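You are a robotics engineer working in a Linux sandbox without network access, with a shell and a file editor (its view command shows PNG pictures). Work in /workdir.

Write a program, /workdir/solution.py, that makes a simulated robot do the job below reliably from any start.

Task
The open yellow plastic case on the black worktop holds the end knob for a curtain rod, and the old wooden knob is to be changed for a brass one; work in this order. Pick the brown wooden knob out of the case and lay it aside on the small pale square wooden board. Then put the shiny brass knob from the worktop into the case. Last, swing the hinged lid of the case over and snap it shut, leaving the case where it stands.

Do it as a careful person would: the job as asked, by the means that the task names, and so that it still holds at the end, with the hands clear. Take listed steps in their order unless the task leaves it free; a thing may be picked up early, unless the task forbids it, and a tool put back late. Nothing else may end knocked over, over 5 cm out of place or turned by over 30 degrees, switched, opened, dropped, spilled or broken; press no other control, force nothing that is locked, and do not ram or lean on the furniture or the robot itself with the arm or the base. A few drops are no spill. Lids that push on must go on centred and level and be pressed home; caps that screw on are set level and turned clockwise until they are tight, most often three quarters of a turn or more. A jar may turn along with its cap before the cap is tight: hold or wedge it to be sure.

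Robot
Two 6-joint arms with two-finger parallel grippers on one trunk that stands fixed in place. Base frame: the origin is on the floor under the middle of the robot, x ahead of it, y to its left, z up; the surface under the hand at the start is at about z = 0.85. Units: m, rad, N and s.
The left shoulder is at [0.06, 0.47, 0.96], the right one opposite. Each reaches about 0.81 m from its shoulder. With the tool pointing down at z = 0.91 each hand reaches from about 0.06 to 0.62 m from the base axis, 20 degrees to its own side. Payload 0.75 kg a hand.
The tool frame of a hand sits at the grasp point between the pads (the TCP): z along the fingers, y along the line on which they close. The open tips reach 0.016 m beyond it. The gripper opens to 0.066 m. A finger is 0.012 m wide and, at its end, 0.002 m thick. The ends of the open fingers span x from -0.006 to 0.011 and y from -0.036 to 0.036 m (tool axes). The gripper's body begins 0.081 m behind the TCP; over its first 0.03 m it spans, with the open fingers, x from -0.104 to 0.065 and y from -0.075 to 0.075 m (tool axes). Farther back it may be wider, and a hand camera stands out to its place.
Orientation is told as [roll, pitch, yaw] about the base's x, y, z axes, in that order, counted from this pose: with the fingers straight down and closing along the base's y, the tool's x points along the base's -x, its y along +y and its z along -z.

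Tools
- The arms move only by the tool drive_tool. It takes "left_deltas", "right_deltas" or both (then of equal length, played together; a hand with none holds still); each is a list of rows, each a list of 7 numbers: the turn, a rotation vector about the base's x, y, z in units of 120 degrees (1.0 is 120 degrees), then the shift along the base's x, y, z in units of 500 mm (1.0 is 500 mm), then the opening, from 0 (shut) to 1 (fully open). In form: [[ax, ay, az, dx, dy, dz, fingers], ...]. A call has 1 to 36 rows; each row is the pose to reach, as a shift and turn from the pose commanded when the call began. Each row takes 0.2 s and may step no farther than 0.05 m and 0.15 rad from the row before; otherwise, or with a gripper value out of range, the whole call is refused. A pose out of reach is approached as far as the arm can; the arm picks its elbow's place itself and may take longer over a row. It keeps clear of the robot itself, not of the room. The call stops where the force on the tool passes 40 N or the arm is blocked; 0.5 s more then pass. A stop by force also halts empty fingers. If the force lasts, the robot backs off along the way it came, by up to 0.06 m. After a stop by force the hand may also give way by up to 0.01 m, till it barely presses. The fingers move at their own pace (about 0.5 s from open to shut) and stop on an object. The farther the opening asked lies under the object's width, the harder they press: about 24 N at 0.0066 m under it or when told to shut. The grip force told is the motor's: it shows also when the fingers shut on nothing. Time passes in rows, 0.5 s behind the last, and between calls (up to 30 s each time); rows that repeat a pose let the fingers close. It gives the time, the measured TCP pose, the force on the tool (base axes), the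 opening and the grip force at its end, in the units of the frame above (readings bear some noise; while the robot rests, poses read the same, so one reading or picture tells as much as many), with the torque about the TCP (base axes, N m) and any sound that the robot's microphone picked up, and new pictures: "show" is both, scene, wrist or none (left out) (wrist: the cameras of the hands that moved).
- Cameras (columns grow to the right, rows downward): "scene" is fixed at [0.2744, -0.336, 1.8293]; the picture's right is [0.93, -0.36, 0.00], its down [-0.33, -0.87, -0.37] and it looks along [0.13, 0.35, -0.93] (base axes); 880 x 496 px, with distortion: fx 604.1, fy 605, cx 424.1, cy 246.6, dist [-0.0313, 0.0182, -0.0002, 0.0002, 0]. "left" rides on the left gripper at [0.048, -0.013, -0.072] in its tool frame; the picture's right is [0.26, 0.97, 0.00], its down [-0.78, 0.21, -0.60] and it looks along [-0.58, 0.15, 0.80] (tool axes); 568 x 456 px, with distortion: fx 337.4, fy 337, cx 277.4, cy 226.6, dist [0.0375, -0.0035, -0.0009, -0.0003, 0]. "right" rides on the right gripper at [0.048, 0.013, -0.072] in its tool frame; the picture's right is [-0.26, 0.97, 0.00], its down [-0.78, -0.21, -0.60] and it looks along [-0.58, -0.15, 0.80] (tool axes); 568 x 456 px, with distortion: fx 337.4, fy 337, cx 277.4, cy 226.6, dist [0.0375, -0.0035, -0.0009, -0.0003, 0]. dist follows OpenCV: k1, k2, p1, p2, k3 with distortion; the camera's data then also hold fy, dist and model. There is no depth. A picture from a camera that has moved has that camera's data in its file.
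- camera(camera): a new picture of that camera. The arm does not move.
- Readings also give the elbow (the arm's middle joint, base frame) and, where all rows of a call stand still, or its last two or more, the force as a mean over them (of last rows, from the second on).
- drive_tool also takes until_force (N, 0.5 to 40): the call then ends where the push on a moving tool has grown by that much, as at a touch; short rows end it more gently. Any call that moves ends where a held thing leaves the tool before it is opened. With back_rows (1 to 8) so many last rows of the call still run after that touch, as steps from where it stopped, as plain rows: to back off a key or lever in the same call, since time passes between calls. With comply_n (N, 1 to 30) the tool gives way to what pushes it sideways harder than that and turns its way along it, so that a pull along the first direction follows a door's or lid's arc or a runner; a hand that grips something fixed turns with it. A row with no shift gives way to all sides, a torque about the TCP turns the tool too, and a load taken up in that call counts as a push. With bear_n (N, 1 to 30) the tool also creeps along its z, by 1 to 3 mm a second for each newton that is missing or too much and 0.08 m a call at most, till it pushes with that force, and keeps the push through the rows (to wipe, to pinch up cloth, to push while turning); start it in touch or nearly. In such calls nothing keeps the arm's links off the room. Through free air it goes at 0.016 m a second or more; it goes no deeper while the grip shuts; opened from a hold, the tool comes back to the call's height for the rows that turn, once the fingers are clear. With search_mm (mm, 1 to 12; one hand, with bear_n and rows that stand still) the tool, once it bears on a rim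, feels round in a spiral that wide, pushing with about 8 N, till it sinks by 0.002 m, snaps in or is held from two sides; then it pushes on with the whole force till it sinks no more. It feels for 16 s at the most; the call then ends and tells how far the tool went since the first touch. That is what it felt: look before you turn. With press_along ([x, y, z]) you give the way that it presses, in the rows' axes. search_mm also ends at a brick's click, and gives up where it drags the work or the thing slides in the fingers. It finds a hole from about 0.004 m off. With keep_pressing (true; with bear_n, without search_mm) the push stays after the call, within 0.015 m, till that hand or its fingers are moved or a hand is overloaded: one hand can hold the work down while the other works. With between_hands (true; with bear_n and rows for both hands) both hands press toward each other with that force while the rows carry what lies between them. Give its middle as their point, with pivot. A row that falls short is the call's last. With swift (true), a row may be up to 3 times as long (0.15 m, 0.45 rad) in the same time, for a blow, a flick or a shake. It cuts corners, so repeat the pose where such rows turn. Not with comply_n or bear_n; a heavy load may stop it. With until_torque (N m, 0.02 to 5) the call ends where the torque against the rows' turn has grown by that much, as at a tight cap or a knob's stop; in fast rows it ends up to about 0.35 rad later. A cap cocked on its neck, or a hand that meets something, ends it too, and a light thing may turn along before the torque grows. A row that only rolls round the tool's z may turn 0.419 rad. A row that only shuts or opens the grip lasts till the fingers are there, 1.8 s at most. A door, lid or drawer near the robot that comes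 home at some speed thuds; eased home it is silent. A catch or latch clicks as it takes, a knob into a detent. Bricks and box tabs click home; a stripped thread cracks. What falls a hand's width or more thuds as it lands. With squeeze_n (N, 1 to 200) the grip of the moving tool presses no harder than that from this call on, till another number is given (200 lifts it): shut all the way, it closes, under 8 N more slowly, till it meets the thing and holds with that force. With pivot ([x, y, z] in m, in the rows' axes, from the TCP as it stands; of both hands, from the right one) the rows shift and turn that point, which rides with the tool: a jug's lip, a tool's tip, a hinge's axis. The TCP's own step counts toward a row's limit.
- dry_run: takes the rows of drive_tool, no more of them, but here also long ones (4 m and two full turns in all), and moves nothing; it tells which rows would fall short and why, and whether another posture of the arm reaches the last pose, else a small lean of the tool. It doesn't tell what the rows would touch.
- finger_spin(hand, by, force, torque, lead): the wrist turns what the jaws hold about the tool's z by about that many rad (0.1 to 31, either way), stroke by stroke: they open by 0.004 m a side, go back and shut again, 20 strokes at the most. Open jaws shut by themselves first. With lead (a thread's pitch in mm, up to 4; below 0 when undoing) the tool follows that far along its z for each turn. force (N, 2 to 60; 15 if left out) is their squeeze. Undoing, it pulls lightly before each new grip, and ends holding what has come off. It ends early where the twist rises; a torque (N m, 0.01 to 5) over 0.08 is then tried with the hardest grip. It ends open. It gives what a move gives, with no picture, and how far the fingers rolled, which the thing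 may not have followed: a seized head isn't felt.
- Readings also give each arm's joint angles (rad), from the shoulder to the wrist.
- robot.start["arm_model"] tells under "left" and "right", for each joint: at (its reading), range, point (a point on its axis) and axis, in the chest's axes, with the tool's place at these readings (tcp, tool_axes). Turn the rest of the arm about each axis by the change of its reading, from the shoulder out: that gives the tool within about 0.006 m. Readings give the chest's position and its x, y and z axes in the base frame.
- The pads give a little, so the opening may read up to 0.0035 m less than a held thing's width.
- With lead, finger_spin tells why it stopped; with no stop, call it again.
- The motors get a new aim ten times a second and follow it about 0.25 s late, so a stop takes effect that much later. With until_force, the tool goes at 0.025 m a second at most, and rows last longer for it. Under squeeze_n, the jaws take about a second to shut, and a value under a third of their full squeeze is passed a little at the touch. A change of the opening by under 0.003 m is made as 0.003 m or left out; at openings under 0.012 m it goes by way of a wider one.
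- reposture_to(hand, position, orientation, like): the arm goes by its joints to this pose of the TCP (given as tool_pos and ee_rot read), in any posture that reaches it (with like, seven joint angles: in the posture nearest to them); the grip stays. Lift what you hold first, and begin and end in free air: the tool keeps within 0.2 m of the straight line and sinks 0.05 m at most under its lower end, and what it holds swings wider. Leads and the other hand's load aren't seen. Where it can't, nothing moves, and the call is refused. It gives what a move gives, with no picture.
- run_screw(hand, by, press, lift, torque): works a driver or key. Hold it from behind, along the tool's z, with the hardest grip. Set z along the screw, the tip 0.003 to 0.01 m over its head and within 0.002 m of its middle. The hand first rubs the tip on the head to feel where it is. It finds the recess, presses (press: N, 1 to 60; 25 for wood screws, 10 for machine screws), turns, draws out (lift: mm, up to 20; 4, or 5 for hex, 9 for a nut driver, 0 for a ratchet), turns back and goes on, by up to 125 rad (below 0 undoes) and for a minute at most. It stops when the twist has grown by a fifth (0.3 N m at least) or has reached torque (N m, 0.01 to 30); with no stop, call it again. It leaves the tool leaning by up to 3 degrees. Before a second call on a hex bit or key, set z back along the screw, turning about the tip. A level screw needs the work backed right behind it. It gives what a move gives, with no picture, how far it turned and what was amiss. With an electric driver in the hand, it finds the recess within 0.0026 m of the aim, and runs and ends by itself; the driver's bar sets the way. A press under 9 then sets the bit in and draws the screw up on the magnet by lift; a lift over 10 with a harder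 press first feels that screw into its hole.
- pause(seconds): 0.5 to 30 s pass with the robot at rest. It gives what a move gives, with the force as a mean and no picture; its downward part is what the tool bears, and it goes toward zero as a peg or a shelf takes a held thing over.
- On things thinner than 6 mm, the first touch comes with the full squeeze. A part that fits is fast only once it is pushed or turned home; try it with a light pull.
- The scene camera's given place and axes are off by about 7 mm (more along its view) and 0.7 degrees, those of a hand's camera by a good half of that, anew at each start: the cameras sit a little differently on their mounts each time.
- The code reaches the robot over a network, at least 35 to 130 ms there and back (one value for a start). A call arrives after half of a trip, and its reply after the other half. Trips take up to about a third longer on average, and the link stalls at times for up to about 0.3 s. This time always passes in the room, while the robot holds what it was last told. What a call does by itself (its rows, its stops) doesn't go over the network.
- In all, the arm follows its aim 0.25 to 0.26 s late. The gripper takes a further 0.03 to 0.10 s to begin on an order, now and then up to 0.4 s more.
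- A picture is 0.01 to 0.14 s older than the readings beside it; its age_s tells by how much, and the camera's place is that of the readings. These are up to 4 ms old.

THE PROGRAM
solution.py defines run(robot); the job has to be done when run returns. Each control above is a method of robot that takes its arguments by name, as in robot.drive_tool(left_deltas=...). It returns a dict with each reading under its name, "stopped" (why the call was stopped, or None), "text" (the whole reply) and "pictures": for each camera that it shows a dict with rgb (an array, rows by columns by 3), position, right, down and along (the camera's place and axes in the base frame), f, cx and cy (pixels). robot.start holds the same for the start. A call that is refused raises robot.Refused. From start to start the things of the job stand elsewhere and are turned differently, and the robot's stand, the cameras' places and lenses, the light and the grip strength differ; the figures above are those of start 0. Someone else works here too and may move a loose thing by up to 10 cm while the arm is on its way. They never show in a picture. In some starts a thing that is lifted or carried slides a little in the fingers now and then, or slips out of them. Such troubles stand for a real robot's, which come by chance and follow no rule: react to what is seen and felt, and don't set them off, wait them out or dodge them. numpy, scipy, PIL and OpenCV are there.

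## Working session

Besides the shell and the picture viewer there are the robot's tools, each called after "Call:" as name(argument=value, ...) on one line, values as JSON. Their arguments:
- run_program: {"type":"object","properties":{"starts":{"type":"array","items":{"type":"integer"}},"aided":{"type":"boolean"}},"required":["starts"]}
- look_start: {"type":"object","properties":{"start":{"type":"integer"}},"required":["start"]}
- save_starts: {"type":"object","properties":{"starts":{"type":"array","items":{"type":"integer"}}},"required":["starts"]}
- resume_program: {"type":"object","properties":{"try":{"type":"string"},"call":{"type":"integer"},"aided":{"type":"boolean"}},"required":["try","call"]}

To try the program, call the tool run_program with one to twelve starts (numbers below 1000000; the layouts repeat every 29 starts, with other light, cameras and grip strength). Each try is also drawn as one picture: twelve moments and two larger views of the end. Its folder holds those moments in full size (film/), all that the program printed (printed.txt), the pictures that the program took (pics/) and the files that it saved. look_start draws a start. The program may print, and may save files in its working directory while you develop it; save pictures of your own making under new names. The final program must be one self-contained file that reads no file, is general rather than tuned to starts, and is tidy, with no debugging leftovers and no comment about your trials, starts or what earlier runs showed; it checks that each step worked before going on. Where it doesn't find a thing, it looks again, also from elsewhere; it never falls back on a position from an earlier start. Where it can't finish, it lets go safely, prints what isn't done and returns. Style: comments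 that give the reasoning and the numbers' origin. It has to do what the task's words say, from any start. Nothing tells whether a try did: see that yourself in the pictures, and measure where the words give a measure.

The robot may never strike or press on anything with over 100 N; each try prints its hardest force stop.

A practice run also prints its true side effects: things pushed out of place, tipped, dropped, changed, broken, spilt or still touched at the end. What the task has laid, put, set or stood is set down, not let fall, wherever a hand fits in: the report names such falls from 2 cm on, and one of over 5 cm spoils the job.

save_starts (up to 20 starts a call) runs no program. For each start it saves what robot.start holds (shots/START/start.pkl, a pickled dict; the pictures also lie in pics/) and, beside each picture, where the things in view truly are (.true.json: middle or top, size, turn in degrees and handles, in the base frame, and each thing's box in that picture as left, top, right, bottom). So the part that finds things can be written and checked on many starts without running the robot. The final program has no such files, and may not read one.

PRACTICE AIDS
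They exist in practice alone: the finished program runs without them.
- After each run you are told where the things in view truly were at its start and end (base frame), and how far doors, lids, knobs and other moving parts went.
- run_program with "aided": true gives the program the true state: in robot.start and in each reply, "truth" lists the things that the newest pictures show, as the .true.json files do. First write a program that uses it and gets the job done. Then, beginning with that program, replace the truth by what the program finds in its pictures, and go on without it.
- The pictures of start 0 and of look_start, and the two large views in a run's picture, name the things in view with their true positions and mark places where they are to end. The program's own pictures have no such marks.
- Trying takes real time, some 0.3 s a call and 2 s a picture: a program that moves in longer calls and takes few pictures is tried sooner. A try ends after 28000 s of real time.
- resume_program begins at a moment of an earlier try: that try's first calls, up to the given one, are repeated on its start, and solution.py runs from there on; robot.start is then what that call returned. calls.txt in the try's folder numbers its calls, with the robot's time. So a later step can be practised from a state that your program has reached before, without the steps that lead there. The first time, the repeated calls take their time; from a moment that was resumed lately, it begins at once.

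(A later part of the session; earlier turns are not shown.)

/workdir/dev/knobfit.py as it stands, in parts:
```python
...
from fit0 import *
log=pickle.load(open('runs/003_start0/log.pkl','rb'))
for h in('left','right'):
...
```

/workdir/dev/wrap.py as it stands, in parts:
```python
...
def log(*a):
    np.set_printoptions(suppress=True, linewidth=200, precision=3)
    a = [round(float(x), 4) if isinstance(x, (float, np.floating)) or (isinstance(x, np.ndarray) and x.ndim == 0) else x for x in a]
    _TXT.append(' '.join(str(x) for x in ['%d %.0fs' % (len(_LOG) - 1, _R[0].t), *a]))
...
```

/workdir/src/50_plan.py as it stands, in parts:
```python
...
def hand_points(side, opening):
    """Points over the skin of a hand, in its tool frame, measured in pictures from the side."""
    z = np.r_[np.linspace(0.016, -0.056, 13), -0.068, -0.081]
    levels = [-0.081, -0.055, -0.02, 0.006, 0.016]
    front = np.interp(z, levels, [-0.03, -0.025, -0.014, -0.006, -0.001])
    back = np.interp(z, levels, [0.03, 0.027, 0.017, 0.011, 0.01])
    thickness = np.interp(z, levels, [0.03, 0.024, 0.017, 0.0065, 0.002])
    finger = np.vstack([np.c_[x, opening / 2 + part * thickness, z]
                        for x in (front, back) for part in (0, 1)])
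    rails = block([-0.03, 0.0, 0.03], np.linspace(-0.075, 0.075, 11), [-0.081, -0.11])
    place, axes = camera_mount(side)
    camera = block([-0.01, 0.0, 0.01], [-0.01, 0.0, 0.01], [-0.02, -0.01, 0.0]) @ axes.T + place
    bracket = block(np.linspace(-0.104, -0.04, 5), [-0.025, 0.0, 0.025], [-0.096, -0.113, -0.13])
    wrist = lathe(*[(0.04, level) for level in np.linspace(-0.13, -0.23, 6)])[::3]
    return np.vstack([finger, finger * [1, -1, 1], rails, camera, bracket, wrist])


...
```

```bash
cd /workdir; ls runs; cat runs/008_start1/log.txt; echo; cut -c1-170 runs/008_start17/log.txt
```

```text
003_start0
004_start1
004_start33
004_start4
005_start0
008_start1
008_start17
5 6s plan wooden knob [ 0.5    0.    -1.571  0.   ] right 0.7042 [76.895 26.   ] 0.066 pale board
8 14s pick wooden knob True [ -3.24    1.155 104.248] [ 0.5    0.    -1.571  0.   ] [0. 0. 0.] [0. 0. 0.]
10 15s pick wooden knob True [-19.229 -54.975  71.236] [ 0.559  0.01  -1.676  0.   ] [0. 0. 0.] [0. 0. 0.]
12 16s plan wooden knob [ 0.566  0.011 -1.676  0.   ] right 3.1333 [23.555 44.   ] 0.044 pale board
14 21s pick wooden knob True [  5.62    3.278 114.296] [ 0.566  0.011 -1.676  0.   ] [0. 0. 0.] [0. 0. 0.]
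16 22s pick wooden knob True [-2.934 -0.459 54.175] [ 0.566  0.011 -1.676  0.   ] [0. 0. 0.] [0. 0. 0.]
18 24s pick wooden knob True [-1.235  0.65  20.087] [ 0.566  0.011 -1.676  0.   ] [0. 0. 0.] [0. 0. 0.]
20 26s pick wooden knob True [-0.388 -0.783 -0.331] [ 0.566  0.011 -1.676  0.   ] [0. 0. 0.] [0. 0. 0.]
21 27s width 0.027
25 35s put (np.float64(-0.31394575635260824), np.float64(0.767944870877505), 0.066) [0. 0. 0.] 0.586
30 40s down 0.003 0.0016
31 41s down 0.007 0.0027
32 42s down 0.011 0.0068
37 50s plan brass knob [ 0.442  0.235 -0.628  0.   ] left 0.3661 [-81.606  32.   ] 0.066 yellow case
39 56s pick brass knob True [ -7.882   7.079 102.7  ] [ 0.442  0.235 -0.628  0.   ] [0. 0. 0.] [0. 0. 0.]
41 58s pick brass knob True [-0.629 -0.422 54.983] [ 0.442  0.235 -0.628  0.   ] [0. 0. 0.] [0. 0. 0.]
43 60s pick brass knob True [-1.386 -0.936 20.364] [ 0.442  0.235 -0.628  0.   ] [0. 0. 0.] [0. 0. 0.]
45 61s pick brass knob True [-0.359  1.547 -0.424] [ 0.442  0.235 -0.628  0.   ] [0. 0. 0.] [0. 0. 0.]
46 63s width 0.0266
51 75s put (np.float64(0.054197963322036635), np.float64(0.5585053606381855), 0.066) [-0.  0.  0.] 3.4239
56 79s down 0.003 -0.0008
57 80s down 0.007 0.0031
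64 91s lid [ 0.498 -0.001  0.   ] 105.0
65 96s swing left 0.3661 [ 0.027 -0.529 -0.848]
71 107s lid [ 0.498 -0.001  0.   ] 2.6
72 111s press right 0.3599 [ 0.314  0.305 -0.899]
75 114s   !! None click
75 114s pressing 0.005 [0.852 0.582 4.766] [12.4 12.3 15. ] click
77 116s lid [0.498 0.    0.   ] -0.0
78 120s cpu 9.4522

5 4s plan wooden knob [ 0.5   -0.05  -1.571  0.   ] right 0.1719 [73.675 20.   ] 0.066 pale board
8 11s pick wooden knob True [ -0.526   2.063 105.517] [ 0.5   -0.05  -1.571  0.   ] [0. 0. 0.] [0. 0. 0.]
10 13s pick wooden knob True [ 0.793 -1.392 59.701] [ 0.5   -0.05  -1.571  0.   ] [0. 0. 0.] [0. 0. 0.]
12 15s pick wooden knob True [-1.267 -0.648 19.888] [ 0.5   -0.05  -1.571  0.   ] [0. 0. 0.] [0. 0. 0.]
14 16s pick wooden knob True [-1.832 -0.216 -0.457] [ 0.5   -0.05  -1.571  0.   ] [0. 0. 0.] [0. 0. 0.]
15 18s width 0.0265
18 26s put (np.float64(1.3717659556002049), np.float64(0.3490658503988659), 0.066) [0. 0. 0.] 0.2182
23 31s down 0.003 0.0018
24 32s down 0.007 0.0052
29 41s plan brass knob [ 0.421  0.068 -0.506  0.   ] left 1.7115 [-88.069  60.   ] 0.066 None
31 47s pick brass knob True [ -9.582   3.68  106.515] [ 0.421  0.068 -0.506  0.   ] [0. 0. 0.] [0. 0. 0.]
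33 49s pick brass knob True [-1.647  0.893 54.472] [ 0.421  0.068 -0.506  0.   ] [0. 0. 0.] [0. 0. 0.]
35 51s pick brass knob True [-1.744 -0.191 19.709] [ 0.421  0.068 -0.506  0.   ] [0. 0. 0.] [0. 0. 0.]
37 52s pick brass knob True [ 0.569 -0.051 -0.253] [ 0.421  0.068 -0.506  0.   ] [0. 0. 0.] [0. 0. 0.]
38 54s width 0.0254
42 61s put (np.float64(-0.3768141430624833), np.float64(1.0471975511965976), 0.066) [-0.175  0.03   0.   ] 0.9513
48 74s down 0.003 0.0391
51 80s tilted {'name': 'cabinet knob', 'centre': [0.288, 0.053, 0.832], 'size': [0.03, 0.029, 0.028], 'yaw': -5.0, 'tilt': 180, 'foot_top_z': [0.818, 0.846]}
51 80s plan brass knob [ 0.288  0.053 -0.087  1.37 ] right 0.7956 [-3.551 20.   ] 0.066 yellow case
54 94s tilted {'name': 'cabinet knob', 'centre': [0.288, 0.053, 0.832], 'size': [0.03, 0.029, 0.028], 'yaw': -5.0, 'tilt': 180, 'foot_top_z': [0.818, 0.846]}
54 94s pick brass knob True [-3.613  4.274 97.41 ] [ 0.288  0.053 -0.087  1.37 ] [0. 0. 0.] [0. 0. 0.]
56 96s tilted {'name': 'cabinet knob', 'centre': [0.288, 0.053, 0.832], 'size': [0.03, 0.029, 0.028], 'yaw': -5.0, 'tilt': 180, 'foot_top_z': [0.818, 0.846]}
56 96s pick brass knob True [-1.602  0.637 55.043] [ 0.288  0.053 -0.087  1.37 ] [0. 0. 0.] [0. 0. 0.]
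58 98s tilted {'name': 'cabinet knob', 'centre': [0.288, 0.053, 0.832], 'size': [0.03, 0.029, 0.028], 'yaw': -5.0, 'tilt': 180, 'foot_top_z': [0.818, 0.846]}
58 98s pick brass knob True [ 0.471  1.01  20.337] [ 0.288  0.053 -0.087  1.37 ] [0. 0. 0.] [0. 0. 0.]
60 100s tilted {'name': 'cabinet knob', 'centre': [0.288, 0.053, 0.832], 'size': [0.03, 0.029, 0.028], 'yaw': -5.0, 'tilt': 180, 'foot_top_z': [0.818, 0.846]}
60 100s pick brass knob True [0.107 1.09  0.149] [ 0.288  0.053 -0.087  1.37 ] [0. 0. 0.] [0. 0. 0.]
61 101s width 0.0
64 106s tilted {'name': 'cabinet knob', 'centre': [0.288, 0.053, 0.832], 'size': [0.03, 0.029, 0.028], 'yaw': -5.0, 'tilt': 180, 'foot_top_z': [0.818, 0.846]}
64 106s plan brass knob [ 0.288  0.053 -0.087  1.37 ] right 0.7956 [-3.551 20.   ] 0.066 yellow case
66 112s tilted {'name': 'cabinet knob', 'centre': [0.288, 0.053, 0.832], 'size': [0.03, 0.029, 0.028], 'yaw': -5.0, 'tilt': 180, 'foot_top_z': [0.818, 0.846]}
66 112s pick brass knob True [ -0.736  -1.511 110.018] [ 0.288  0.053 -0.087  1.37 ] [0. 0. 0.] [0. 0. 0.]
68 114s tilted {'name': 'cabinet knob', 'centre': [0.288, 0.053, 0.832], 'size': [0.03, 0.029, 0.028], 'yaw': -5.0, 'tilt': 180, 'foot_top_z': [0.818, 0.846]}
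68 114s pick brass knob True [ 1.029  3.538 56.613] [ 0.288  0.053 -0.087  1.37 ] [0. 0. 0.] [0. 0. 0.]
70 116s tilted {'name': 'cabinet knob', 'centre': [0.288, 0.053, 0.832], 'size': [0.03, 0.029, 0.028], 'yaw': -5.0, 'tilt': 180, 'foot_top_z': [0.818, 0.846]}
70 116s pick brass knob True [ 0.501 -0.477 23.441] [ 0.288  0.053 -0.087  1.37 ] [0. 0. 0.] [0. 0. 0.]
72 117s tilted {'name': 'cabinet knob', 'centre': [0.288, 0.053, 0.832], 'size': [0.03, 0.029, 0.028], 'yaw': -5.0, 'tilt': 180, 'foot_top_z': [0.818, 0.846]}
72 117s pick brass knob True [0.905 0.6   0.076] [ 0.288  0.053 -0.087  1.37 ] [0. 0. 0.] [0. 0. 0.]
73 119s width 0.0
76 124s tilted {'name': 'cabinet knob', 'centre': [0.288, 0.053, 0.832], 'size': [0.03, 0.029, 0.028], 'yaw': -5.0, 'tilt': 180, 'foot_top_z': [0.818, 0.846]}
76 124s plan brass knob [ 0.288  0.053 -0.087  1.37 ] right 0.7956 [-3.551 20.   ] 0.066 yellow case
78 130s tilted {'name': 'cabinet knob', 'centre': [0.288, 0.053, 0.832], 'size': [0.03, 0.029, 0.028], 'yaw': -5.0, 'tilt': 180, 'foot_top_z': [0.818, 0.846]}
78 130s pick brass knob True [  0.568  -1.13  110.059] [ 0.288  0.053 -0.087  1.37 ] [0. 0. 0.] [0. 0. 0.]
80 132s tilted {'name': 'cabinet knob', 'centre': [0.288, 0.053, 0.832], 'size': [0.03, 0.029, 0.028], 'yaw': -5.0, 'tilt': 180, 'foot_top_z': [0.818, 0.846]}
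80 132s pick brass knob True [ 0.557  2.653 58.999] [ 0.288  0.053 -0.087  1.37 ] [0. 0. 0.] [0. 0. 0.]
82 134s tilted {'name': 'cabinet knob', 'centre': [0.288, 0.053, 0.832], 'size': [0.03, 0.029, 0.028], 'yaw': -5.0, 'tilt': 180, 'foot_top_z': [0.818, 0.846]}
82 134s pick brass knob True [ 0.626 -0.918 20.825] [ 0.288  0.053 -0.087  1.37 ] [0. 0. 0.] [0. 0. 0.]
84 135s tilted {'name': 'cabinet knob', 'centre': [0.288, 0.053, 0.832], 'size': [0.03, 0.029, 0.028], 'yaw': -5.0, 'tilt': 180, 'foot_top_z': [0.818, 0.846]}
84 135s pick brass knob True [-0.005  0.709  0.51 ] [ 0.288  0.053 -0.087  1.37 ] [0. 0. 0.] [0. 0. 0.]
85 137s width 0.0
88 141s tilted {'name': 'cabinet knob', 'centre': [0.288, 0.053, 0.832], 'size': [0.03, 0.029, 0.028], 'yaw': -5.0, 'tilt': 180, 'foot_top_z': [0.818, 0.846]}
88 141s plan brass knob [ 0.288  0.053 -0.087  1.37 ] right 0.7956 [-3.551 20.   ] 0.066 yellow case
90 148s tilted {'name': 'cabinet knob', 'centre': [0.288, 0.053, 0.832], 'size': [0.03, 0.029, 0.028], 'yaw': -5.0, 'tilt': 180, 'foot_top_z': [0.818, 0.846]}
90 148s pick brass knob True [  0.649  -0.589 110.096] [ 0.288  0.053 -0.087  1.37 ] [0. 0. 0.] [0. 0. 0.]
92 150s tilted {'name': 'cabinet knob', 'centre': [0.288, 0.053, 0.832], 'size': [0.03, 0.029, 0.028], 'yaw': -5.0, 'tilt': 180, 'foot_top_z': [0.818, 0.846]}
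92 150s pick brass knob True [ 1.467  2.169 59.13 ] [ 0.288  0.053 -0.087  1.37 ] [0. 0. 0.] [0. 0. 0.]
94 152s tilted {'name': 'cabinet knob', 'centre': [0.288, 0.053, 0.832], 'size': [0.03, 0.029, 0.028], 'yaw': -5.0, 'tilt': 180, 'foot_top_z': [0.818, 0.846]}
94 152s pick brass knob True [-0.156  1.083 20.372] [ 0.288  0.053 -0.087  1.37 ] [0. 0. 0.] [0. 0. 0.]
96 153s tilted {'name': 'cabinet knob', 'centre': [0.288, 0.053, 0.832], 'size': [0.03, 0.029, 0.028], 'yaw': -5.0, 'tilt': 180, 'foot_top_z': [0.818, 0.846]}
96 153s pick brass knob True [-0.014  0.482  0.839] [ 0.288  0.053 -0.087  1.37 ] [0. 0. 0.] [0. 0. 0.]
97 155s width 0.0
100 158s tilted {'name': 'cabinet knob', 'centre': [0.288, 0.053, 0.832], 'size': [0.03, 0.029, 0.028], 'yaw': -5.0, 'tilt': 180, 'foot_top_z': [0.818, 0.846]}
100 158s plan brass knob [ 0.288  0.053 -0.087  1.37 ] right 0.7956 [-3.551 20.   ] 0.066 yellow case
102 165s tilted {'name': 'cabinet knob', 'centre': [0.288, 0.053, 0.832], 'size': [0.03, 0.029, 0.028], 'yaw': -5.0, 'tilt': 180, 'foot_top_z': [0.818, 0.846]}
102 165s pick brass knob True [ -0.128  -0.993 109.766] [ 0.288  0.053 -0.087  1.37 ] [0. 0. 0.] [0. 0. 0.]
104 167s tilted {'name': 'cabinet knob', 'centre': [0.288, 0.053, 0.832], 'size': [0.03, 0.029, 0.028], 'yaw': -5.0, 'tilt': 180, 'foot_top_z': [0.818, 0.846]}
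104 167s pick brass knob True [ 2.021  1.171 61.167] [ 0.288  0.053 -0.087  1.37 ] [0. 0. 0.] [0. 0. 0.]
106 169s tilted {'name': 'cabinet knob', 'centre': [0.288, 0.053, 0.832], 'size': [0.03, 0.029, 0.028], 'yaw': -5.0, 'tilt': 180, 'foot_top_z': [0.818, 0.846]}
106 169s pick brass knob True [-0.143  0.921 19.224] [ 0.288  0.053 -0.087  1.37 ] [0. 0. 0.] [0. 0. 0.]
108 170s tilted {'name': 'cabinet knob', 'centre': [0.288, 0.053, 0.832], 'size': [0.03, 0.029, 0.028], 'yaw': -5.0, 'tilt': 180, 'foot_top_z': [0.818, 0.846]}
108 170s pick brass knob True [-0.312  0.709 -0.012] [ 0.288  0.053 -0.087  1.37 ] [0. 0. 0.] [0. 0. 0.]
109 172s width 0.0
112 176s tilted {'name': 'cabinet knob', 'centre': [0.288, 0.053, 0.832], 'size': [0.03, 0.029, 0.028], 'yaw': -5.0, 'tilt': 180, 'foot_top_z': [0.818, 0.846]}
112 176s plan brass knob [ 0.288  0.053 -0.087  1.37 ] right 0.7956 [-3.551 20.   ] 0.066 yellow case
114 183s tilted {'name': 'cabinet knob', 'centre': [0.288, 0.053, 0.832], 'size': [0.03, 0.029, 0.028], 'yaw': -5.0, 'tilt': 180, 'foot_top_z': [0.818, 0.846]}
114 183s pick brass knob True [  0.101  -0.521 109.793] [ 0.288  0.053 -0.087  1.37 ] [0. 0. 0.] [0. 0. 0.]
116 185s tilted {'name': 'cabinet knob', 'centre': [0.288, 0.053, 0.832], 'size': [0.03, 0.029, 0.028], 'yaw': -5.0, 'tilt': 180, 'foot_top_z': [0.818, 0.846]}
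116 185s pick brass knob True [ 0.771  2.809 56.977] [ 0.288  0.053 -0.087  1.37 ] [0. 0. 0.] [0. 0. 0.]
118 187s tilted {'name': 'cabinet knob', 'centre': [0.288, 0.053, 0.832], 'size': [0.03, 0.029, 0.028], 'yaw': -5.0, 'tilt': 180, 'foot_top_z': [0.818, 0.846]}
118 187s pick brass knob True [ 0.838  0.751 23.299] [ 0.288  0.053 -0.087  1.37 ] [0. 0. 0.] [0. 0. 0.]
120 188s tilted {'name': 'cabinet knob', 'centre': [0.288, 0.053, 0.832], 'size': [0.03, 0.029, 0.028], 'yaw': -5.0, 'tilt': 180, 'foot_top_z': [0.818, 0.846]}
120 188s pick brass knob True [-0.108  0.279  1.512] [ 0.288  0.053 -0.087  1.37 ] [0. 0. 0.] [0. 0. 0.]
121 190s width 0.0
124 194s tilted {'name': 'cabinet knob', 'centre': [0.288, 0.053, 0.832], 'size': [0.03, 0.029, 0.028], 'yaw': -5.0, 'tilt': 180, 'foot_top_z': [0.818, 0.846]}
124 194s plan brass knob [ 0.288  0.053 -0.087  1.37 ] right 0.7956 [-3.551 20.   ] 0.066 yellow case
126 201s tilted {'name': 'cabinet knob', 'centre': [0.288, 0.053, 0.832], 'size': [0.03, 0.029, 0.028], 'yaw': -5.0, 'tilt': 180, 'foot_top_z': [0.818, 0.846]}
126 201s pick brass knob True [  0.826  -1.862 110.549] [ 0.288  0.053 -0.087  1.37 ] [0. 0. 0.] [0. 0. 0.]
128 203s tilted {'name': 'cabinet knob', 'centre': [0.288, 0.053, 0.832], 'size': [0.03, 0.029, 0.028], 'yaw': -5.0, 'tilt': 180, 'foot_top_z': [0.818, 0.846]}
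128 203s pick brass knob True [ 0.915  2.54  60.944] [ 0.288  0.053 -0.087  1.37 ] [0. 0. 0.] [0. 0. 0.]
130 205s tilted {'name': 'cabinet knob', 'centre': [0.288, 0.053, 0.832], 'size': [0.03, 0.029, 0.028], 'yaw': -5.0, 'tilt': 180, 'foot_top_z': [0.818, 0.846]}
130 205s pick brass knob True [ 0.13   0.678 18.446] [ 0.288  0.053 -0.087  1.37 ] [0. 0. 0.] [0. 0. 0.]
132 206s tilted {'name': 'cabinet knob', 'centre': [0.288, 0.053, 0.832], 'size': [0.03, 0.029, 0.028], 'yaw': -5.0, 'tilt': 180, 'foot_top_z': [0.818, 0.846]}
132 206s pick brass knob True [-1.163 -0.136  0.721] [ 0.288  0.053 -0.087  1.37 ] [0. 0. 0.] [0. 0. 0.]
133 208s width 0.0
136 212s tilted {'name': 'cabinet knob', 'centre': [0.288, 0.053, 0.832], 'size': [0.03, 0.029, 0.028], 'yaw': -5.0, 'tilt': 180, 'foot_top_z': [0.818, 0.846]}
136 212s plan brass knob [ 0.288  0.053 -0.087  1.37 ] right 0.7956 [-3.551 20.   ] 0.066 yellow case
138 219s tilted {'name': 'cabinet knob', 'centre': [0.288, 0.053, 0.832], 'size': [0.03, 0.029, 0.028], 'yaw': -5.0, 'tilt': 180, 'foot_top_z': [0.818, 0.846]}
138 219s pick brass knob True [ -1.64   -0.962 108.467] [ 0.288  0.053 -0.087  1.37 ] [0. 0. 0.] [0. 0. 0.]
140 221s tilted {'name': 'cabinet knob', 'centre': [0.288, 0.053, 0.832], 'size': [0.03, 0.029, 0.028], 'yaw': -5.0, 'tilt': 180, 'foot_top_z': [0.818, 0.846]}
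140 221s pick brass knob True [ 3.975  2.792 60.14 ] [ 0.288  0.053 -0.087  1.37 ] [0. 0. 0.] [0. 0. 0.]
142 223s tilted {'name': 'cabinet knob', 'centre': [0.288, 0.053, 0.832], 'size': [0.03, 0.029, 0.028], 'yaw': -5.0, 'tilt': 180, 'foot_top_z': [0.818, 0.846]}
142 223s pick brass knob True [-0.361  2.341 17.554] [ 0.288  0.053 -0.087  1.37 ] [0. 0. 0.] [0. 0. 0.]
144 224s tilted {'name': 'cabinet knob', 'centre': [0.288, 0.053, 0.832], 'size': [0.03, 0.029, 0.028], 'yaw': -5.0, 'tilt': 180, 'foot_top_z': [0.818, 0.846]}
144 224s pick brass knob True [ 0.386 -0.742  1.535] [ 0.288  0.053 -0.087  1.37 ] [0. 0. 0.] [0. 0. 0.]
145 226s width 0.0
148 230s tilted {'name': 'cabinet knob', 'centre': [0.288, 0.053, 0.832], 'size': [0.03, 0.029, 0.028], 'yaw': -5.0, 'tilt': 180, 'foot_top_z': [0.818, 0.846]}
148 230s plan brass knob [ 0.288  0.053 -0.087  1.37 ] right 0.7956 [-3.551 20.   ] 0.066 yellow case
150 237s tilted {'name': 'cabinet knob', 'centre': [0.288, 0.053, 0.832], 'size': [0.03, 0.029, 0.028], 'yaw': -5.0, 'tilt': 180, 'foot_top_z': [0.818, 0.846]}
150 237s pick brass knob True [ -0.448  -2.3   110.837] [ 0.288  0.053 -0.087  1.37 ] [0. 0. 0.] [0. 0. 0.]
152 238s tilted {'name': 'cabinet knob', 'centre': [0.288, 0.053, 0.832], 'size': [0.03, 0.029, 0.028], 'yaw': -5.0, 'tilt': 180, 'foot_top_z': [0.818, 0.846]}
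152 238s pick brass knob True [ 2.081  2.348 59.765] [ 0.288  0.053 -0.087  1.37 ] [0. 0. 0.] [0. 0. 0.]
154 240s tilted {'name': 'cabinet knob', 'centre': [0.288, 0.053, 0.832], 'size': [0.03, 0.029, 0.028], 'yaw': -5.0, 'tilt': 180, 'foot_top_z': [0.818, 0.846]}
154 240s pick brass knob True [-0.679  1.541 19.694] [ 0.288  0.053 -0.087  1.37 ] [0. 0. 0.] [0. 0. 0.]
156 242s tilted {'name': 'cabinet knob', 'centre': [0.288, 0.053, 0.832], 'size': [0.03, 0.029, 0.028], 'yaw': -5.0, 'tilt': 180, 'foot_top_z': [0.818, 0.846]}
156 242s pick brass knob True [-1.068  1.517 -1.983] [ 0.288  0.053 -0.087  1.37 ] [0. 0. 0.] [0. 0. 0.]
157 244s width 0.0
160 247s tilted {'name': 'cabinet knob', 'centre': [0.288, 0.053, 0.832], 'size': [0.03, 0.029, 0.028], 'yaw': -5.0, 'tilt': 180, 'foot_top_z': [0.818, 0.846]}
160 247s plan brass knob [ 0.288  0.053 -0.087  1.37 ] right 0.7956 [-3.551 20.   ] 0.066 yellow case
162 254s tilted {'name': 'cabinet knob', 'centre': [0.288, 0.053, 0.832], 'size': [0.03, 0.029, 0.028], 'yaw': -5.0, 'tilt': 180, 'foot_top_z': [0.818, 0.846]}
162 254s pick brass knob True [ -0.124  -0.913 110.267] [ 0.288  0.053 -0.087  1.37 ] [0. 0. 0.] [0. 0. 0.]
164 256s tilted {'name': 'cabinet knob', 'centre': [0.288, 0.053, 0.832], 'size': [0.03, 0.029, 0.028], 'yaw': -5.0, 'tilt': 180, 'foot_top_z': [0.818, 0.846]}
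164 256s pick brass knob True [ 1.346  1.501 59.493] [ 0.288  0.053 -0.087  1.37 ] [0. 0. 0.] [0. 0. 0.]
166 258s tilted {'name': 'cabinet knob', 'centre': [0.288, 0.053, 0.832], 'size': [0.03, 0.029, 0.028], 'yaw': -5.0, 'tilt': 180, 'foot_top_z': [0.818, 0.846]}
166 258s pick brass knob True [ 0.688  2.25  18.232] [ 0.288  0.053 -0.087  1.37 ] [0. 0. 0.] [0. 0. 0.]
168 259s tilted {'name': 'cabinet knob', 'centre': [0.288, 0.053, 0.832], 'size': [0.03, 0.029, 0.028], 'yaw': -5.0, 'tilt': 180, 'foot_top_z': [0.818, 0.846]}
168 259s pick brass knob True [-0.276  0.153  1.356] [ 0.288  0.053 -0.087  1.37 ] [0. 0. 0.] [0. 0. 0.]
169 261s width 0.0
172 265s tilted {'name': 'cabinet knob', 'centre': [0.288, 0.053, 0.832], 'size': [0.03, 0.029, 0.028], 'yaw': -5.0, 'tilt': 180, 'foot_top_z': [0.818, 0.846]}
172 265s plan brass knob [ 0.288  0.053 -0.087  1.37 ] right 0.7956 [-3.551 20.   ] 0.066 yellow case
174 272s tilted {'name': 'cabinet knob', 'centre': [0.288, 0.053, 0.832], 'size': [0.03, 0.029, 0.028], 'yaw': -5.0, 'tilt': 180, 'foot_top_z': [0.818, 0.846]}
174 272s pick brass knob True [ -0.004  -0.739 109.804] [ 0.288  0.053 -0.087  1.37 ] [0. 0. 0.] [0. 0. 0.]
176 274s tilted {'name': 'cabinet knob', 'centre': [0.288, 0.053, 0.832], 'size': [0.03, 0.029, 0.028], 'yaw': -5.0, 'tilt': 180, 'foot_top_z': [0.818, 0.846]}
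176 274s pick brass knob True [ 2.415  1.948 59.   ] [ 0.288  0.053 -0.087  1.37 ] [0. 0. 0.] [0. 0. 0.]
178 276s tilted {'name': 'cabinet knob', 'centre': [0.288, 0.053, 0.832], 'size': [0.03, 0.029, 0.028], 'yaw': -5.0, 'tilt': 180, 'foot_top_z': [0.818, 0.846]}
178 276s pick brass knob True [ 1.082  1.055 21.4  ] [ 0.288  0.053 -0.087  1.37 ] [0. 0. 0.] [0. 0. 0.]
180 277s tilted {'name': 'cabinet knob', 'centre': [0.288, 0.053, 0.832], 'size': [0.03, 0.029, 0.028], 'yaw': -5.0, 'tilt': 180, 'foot_top_z': [0.818, 0.846]}
180 277s pick brass knob True [-1.498  0.391 -0.011] [ 0.288  0.053 -0.087  1.37 ] [0. 0. 0.] [0. 0. 0.]
181 279s width 0.0
183 283s cpu 67.6177
```

View /workdir/runs/008_start17/film.png

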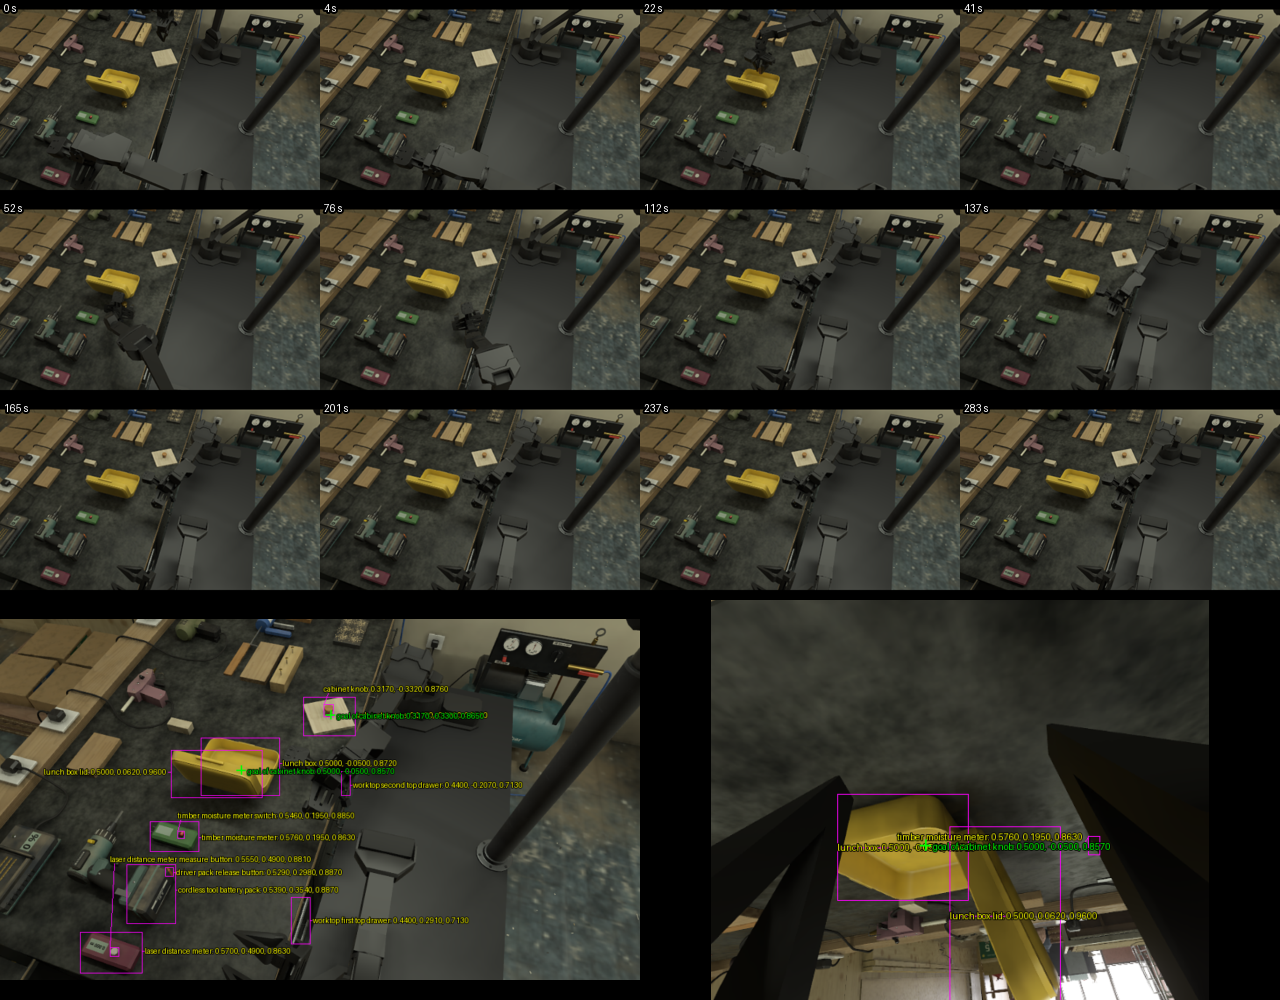

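```bash
cd /workdir; cat > dev/calls.py <<'E'
import pickle,sys,numpy as np
np.set_printoptions(precision=3,suppress=True,linewidth=220)
L=pickle.load(open(sys.argv[1]+'/log.pkl','rb'))
for i in range(int(sys.argv[2]),int(sys.argv[3])+1):
    n,k,o=L[i]
    if n=='camera': print(i,'cam',k['camera'],[(t['centre'],t.get('tilt')) for t in o.get('truth',[]) if 'knob' in t['name']]); continue
    s='left' if 'left_deltas' in k else 'right'; d=k[s+'_deltas']
    print(i,s[0],len(d),'t',o['time'],'last',np.array(d[-1])*[120,120,120,500,500,500,66],'p',np.array(o[s+'_tool_pos']),'q',np.array(o[s+'_joint angles'])[[0,1,3,4,5,6]],'F',o[s+'_force'],'w',o[s+'_width'],o['stopped'] or '',[l for l in o['text'].split('\n') if not l.split(':')[0] in o][:2] if len(sys.argv)>4 else '')
E
python3 dev/calls.py runs/008_start17 38 51 t
cat > dev/mpic.py <<'E'
import pickle,sys,numpy as np,cv2
L=pickle.load(open(sys.argv[1]+'/log.pkl','rb')); ims=[]
ids=[int(a) for a in sys.argv[2:]] or [i for i,l in enumerate(L) if l[0]=='camera']
for i in ids:
    for cam,c in L[i][2]['pictures'].items():
        im=(255*(c['rgb'][...,::-1]/255.)**.8).astype(np.uint8)
        if cam=='scene': t=np.zeros((456,568,3),np.uint8); t[:320]=cv2.resize(im,(568,320),interpolation=cv2.INTER_AREA); im=t
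        im=im.copy(); cv2.putText(im,f'{i} {cam}',(5,20),0,.7,(0,255,255),2); ims.append(im)
n=3 if len(ims)<=9 else 4 if len(ims)<=16 else 5 if len(ims)<=25 else 6
while len(ims)%n: ims.append(ims[0]*0)
M=np.vstack([np.hstack(ims[i:i+n]) for i in range(0,len(ims),n)]); s=min(1,1704/M.shape[1])
cv2.imwrite('/tmp/m.jpg',cv2.resize(M,None,fx=s,fy=s,interpolation=cv2.INTER_AREA))
E
python3 dev/mpic.py runs/008_start1
```

```text
38 l 4 t 54.0 last [0. 0. 0. 0. 0. 0. 0.] p [0.422 0.068 0.877] q [ 0.572  0.548  1.789  1.543  0.789 -2.157] F [-8.2, 6.6, 4.4] w 0.0254  []
39 l 4 t 55.5 last [-0.581 -0.908 -0.243 -1.023 27.364 28.621  0.   ] p [0.422 0.094 0.889] q [ 0.52   0.487  1.843  1.492  0.827 -2.138] F [13.8, -9.6, -8.9] w 0.0254  []
40 l 4 t 57.1 last [ 0.052 -0.012  0.002 -1.551 35.441 20.319  0.   ] p [0.422 0.129 0.912] q [ 0.443  0.398  1.906  1.426  0.888 -2.115] F [13.0, -7.4, -7.8] w 0.0254  []
41 l 10 t 59.8 last [  -1.408    0.37    33.262 -131.746  -19.765   -2.175    0.   ] p [0.298 0.113 0.916] q [ 0.969  0.059  2.442  3.065  0.407 -3.063] F [7.1, -9.2, -10.4] w 0.0254  []
42 l 10 t 60.8 last [   1.033   -0.63    35.318  -34.708 -109.387  -14.271    0.   ] p [0.297 0.113 0.915] q [ 0.969  0.058  2.442  3.054  0.401 -3.054] F [3.2, -5.2, -7.0] w 0.0254  []
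43 cam left [([0.317, -0.332, 0.876], 0), ([0.289, 0.11, 0.905], 1)]
44 l 16 t 61.8 last [   0.165   -1.885   35.487    4.816 -122.635  -29.363    0.   ] p [0.297 0.113 0.915] q [ 0.967  0.058  2.442  3.049  0.401 -3.051] F [1.9, -4.0, -6.8] w 0.0254  []
45 cam left [([0.317, -0.332, 0.876], 0), ([0.289, 0.109, 0.906], 1)]
46 l 24 t 62.8 last [   0.132   -2.      35.594   25.025 -130.452  -34.222    0.   ] p [0.298 0.113 0.916] q [ 0.965  0.058  2.442  3.044  0.401 -3.047] F [-2.3, -0.1, -7.1] w 0.0254  []
47 l 36 t 70.8 last [  0.02    0.572 -10.242  -6.976  37.869   2.115   0.   ] p [0.293 0.152 0.925] q [ 0.754 -0.038  2.531  2.313  0.515 -2.569] F [-4.7, 6.4, 4.3] w 0.0254  []
48 l 14 t 74.2 last [ -0.019  -0.581  10.242   6.957 -37.73  -13.118   0.   ] p [0.3   0.114 0.912] q [ 0.962  0.075  2.45   3.053  0.443 -3.053] F [-5.5, 10.2, 3.5] w 0.0254  []
49 l 4 t 76.3 last [ 0.  0.  0.  0.  0.  0. 66.] p [0.299 0.114 0.912] q [ 0.96   0.075  2.45   3.04   0.443 -3.044] F [-0.9, -1.5, -2.2] w 0.0653  []
50 l 13 t 79.5 last [  0.417   0.515 -35.487 -75.275 216.799 102.156  66.   ] p [0.227 0.326 1.015] q [-0.171 -0.468  2.536  1.019  1.522 -2.066] F [9.2, -2.4, -3.7] w 0.0653  []
51 cam left [([0.317, -0.332, 0.876], 0), ([0.288, 0.053, 0.832], 180)]
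```

View /tmp/m.jpg

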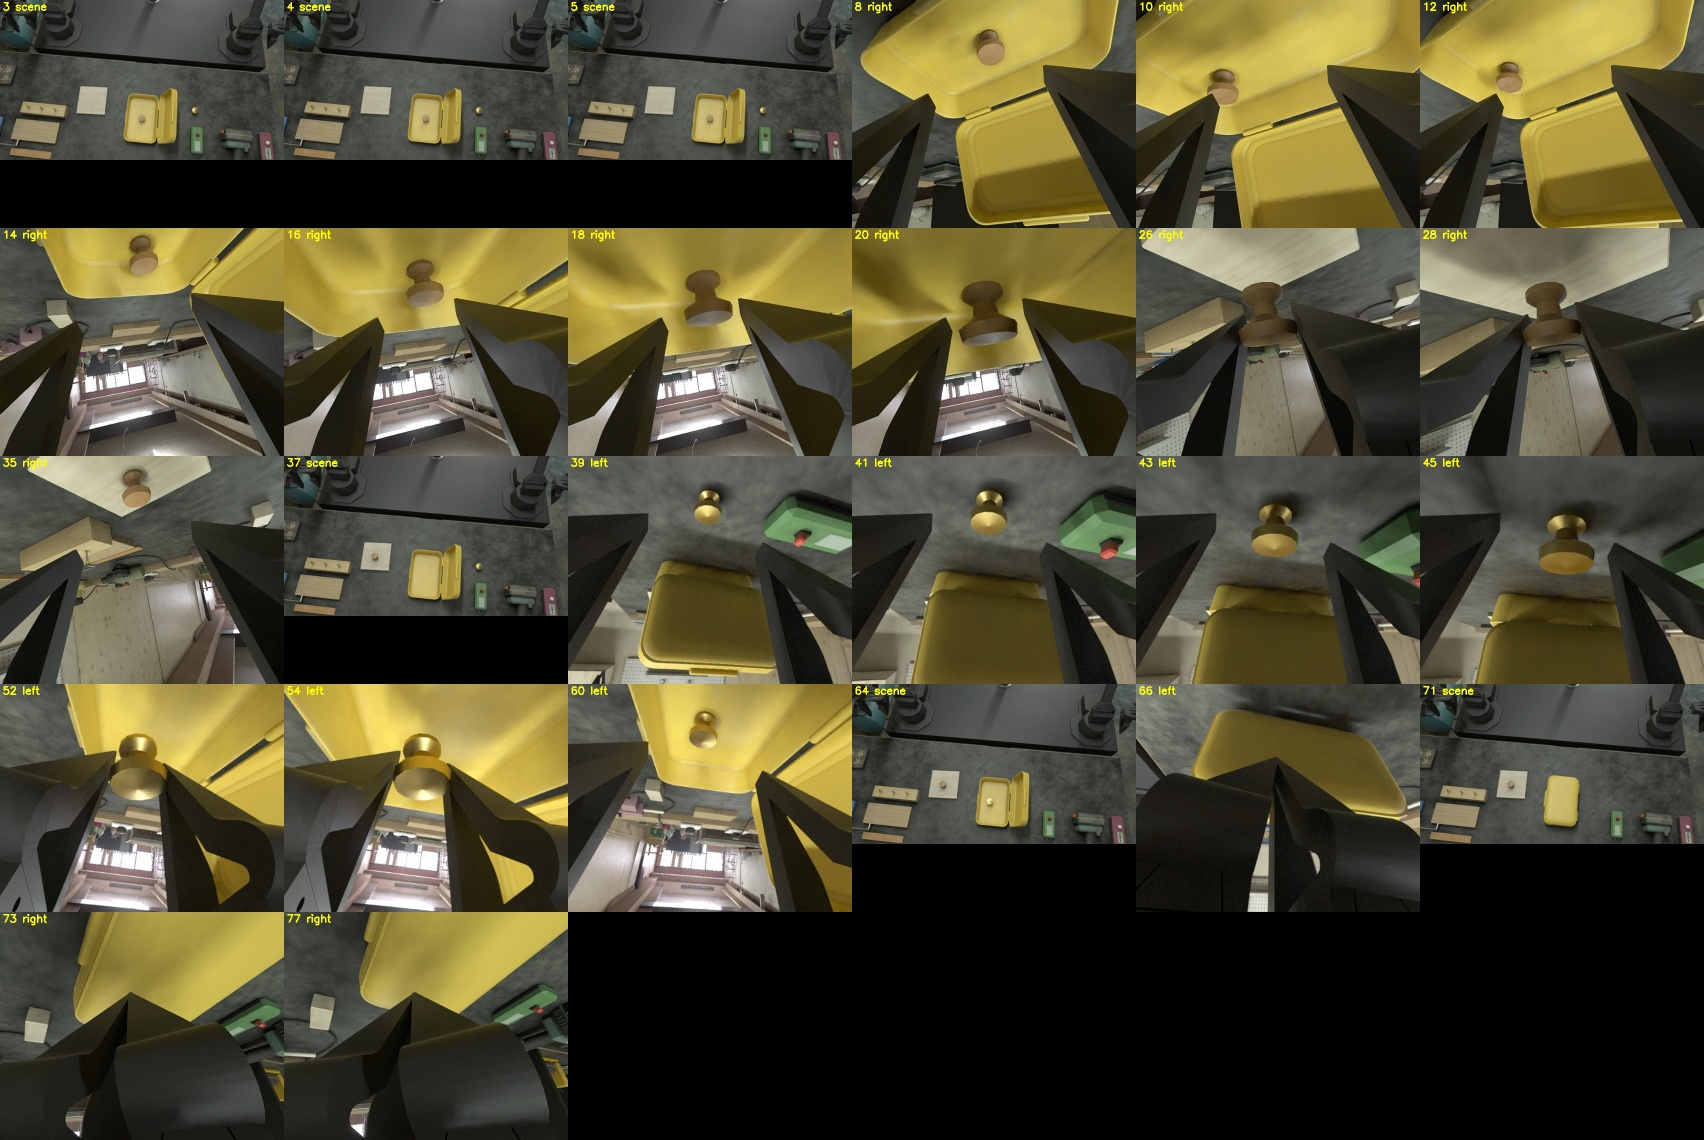

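```bash
cd /workdir; python3 dev/mpic.py runs/008_start17 4 31 37 43 51 54 58 60 64; ls runs/008_start17/film
```

```text
00_0s.png
01_4s.png
02_22s.png
03_41s.png
04_52s.png
05_76s.png
06_112s.png
07_137s.png
08_165s.png
09_201s.png
10_237s.png
11_283s.png
```

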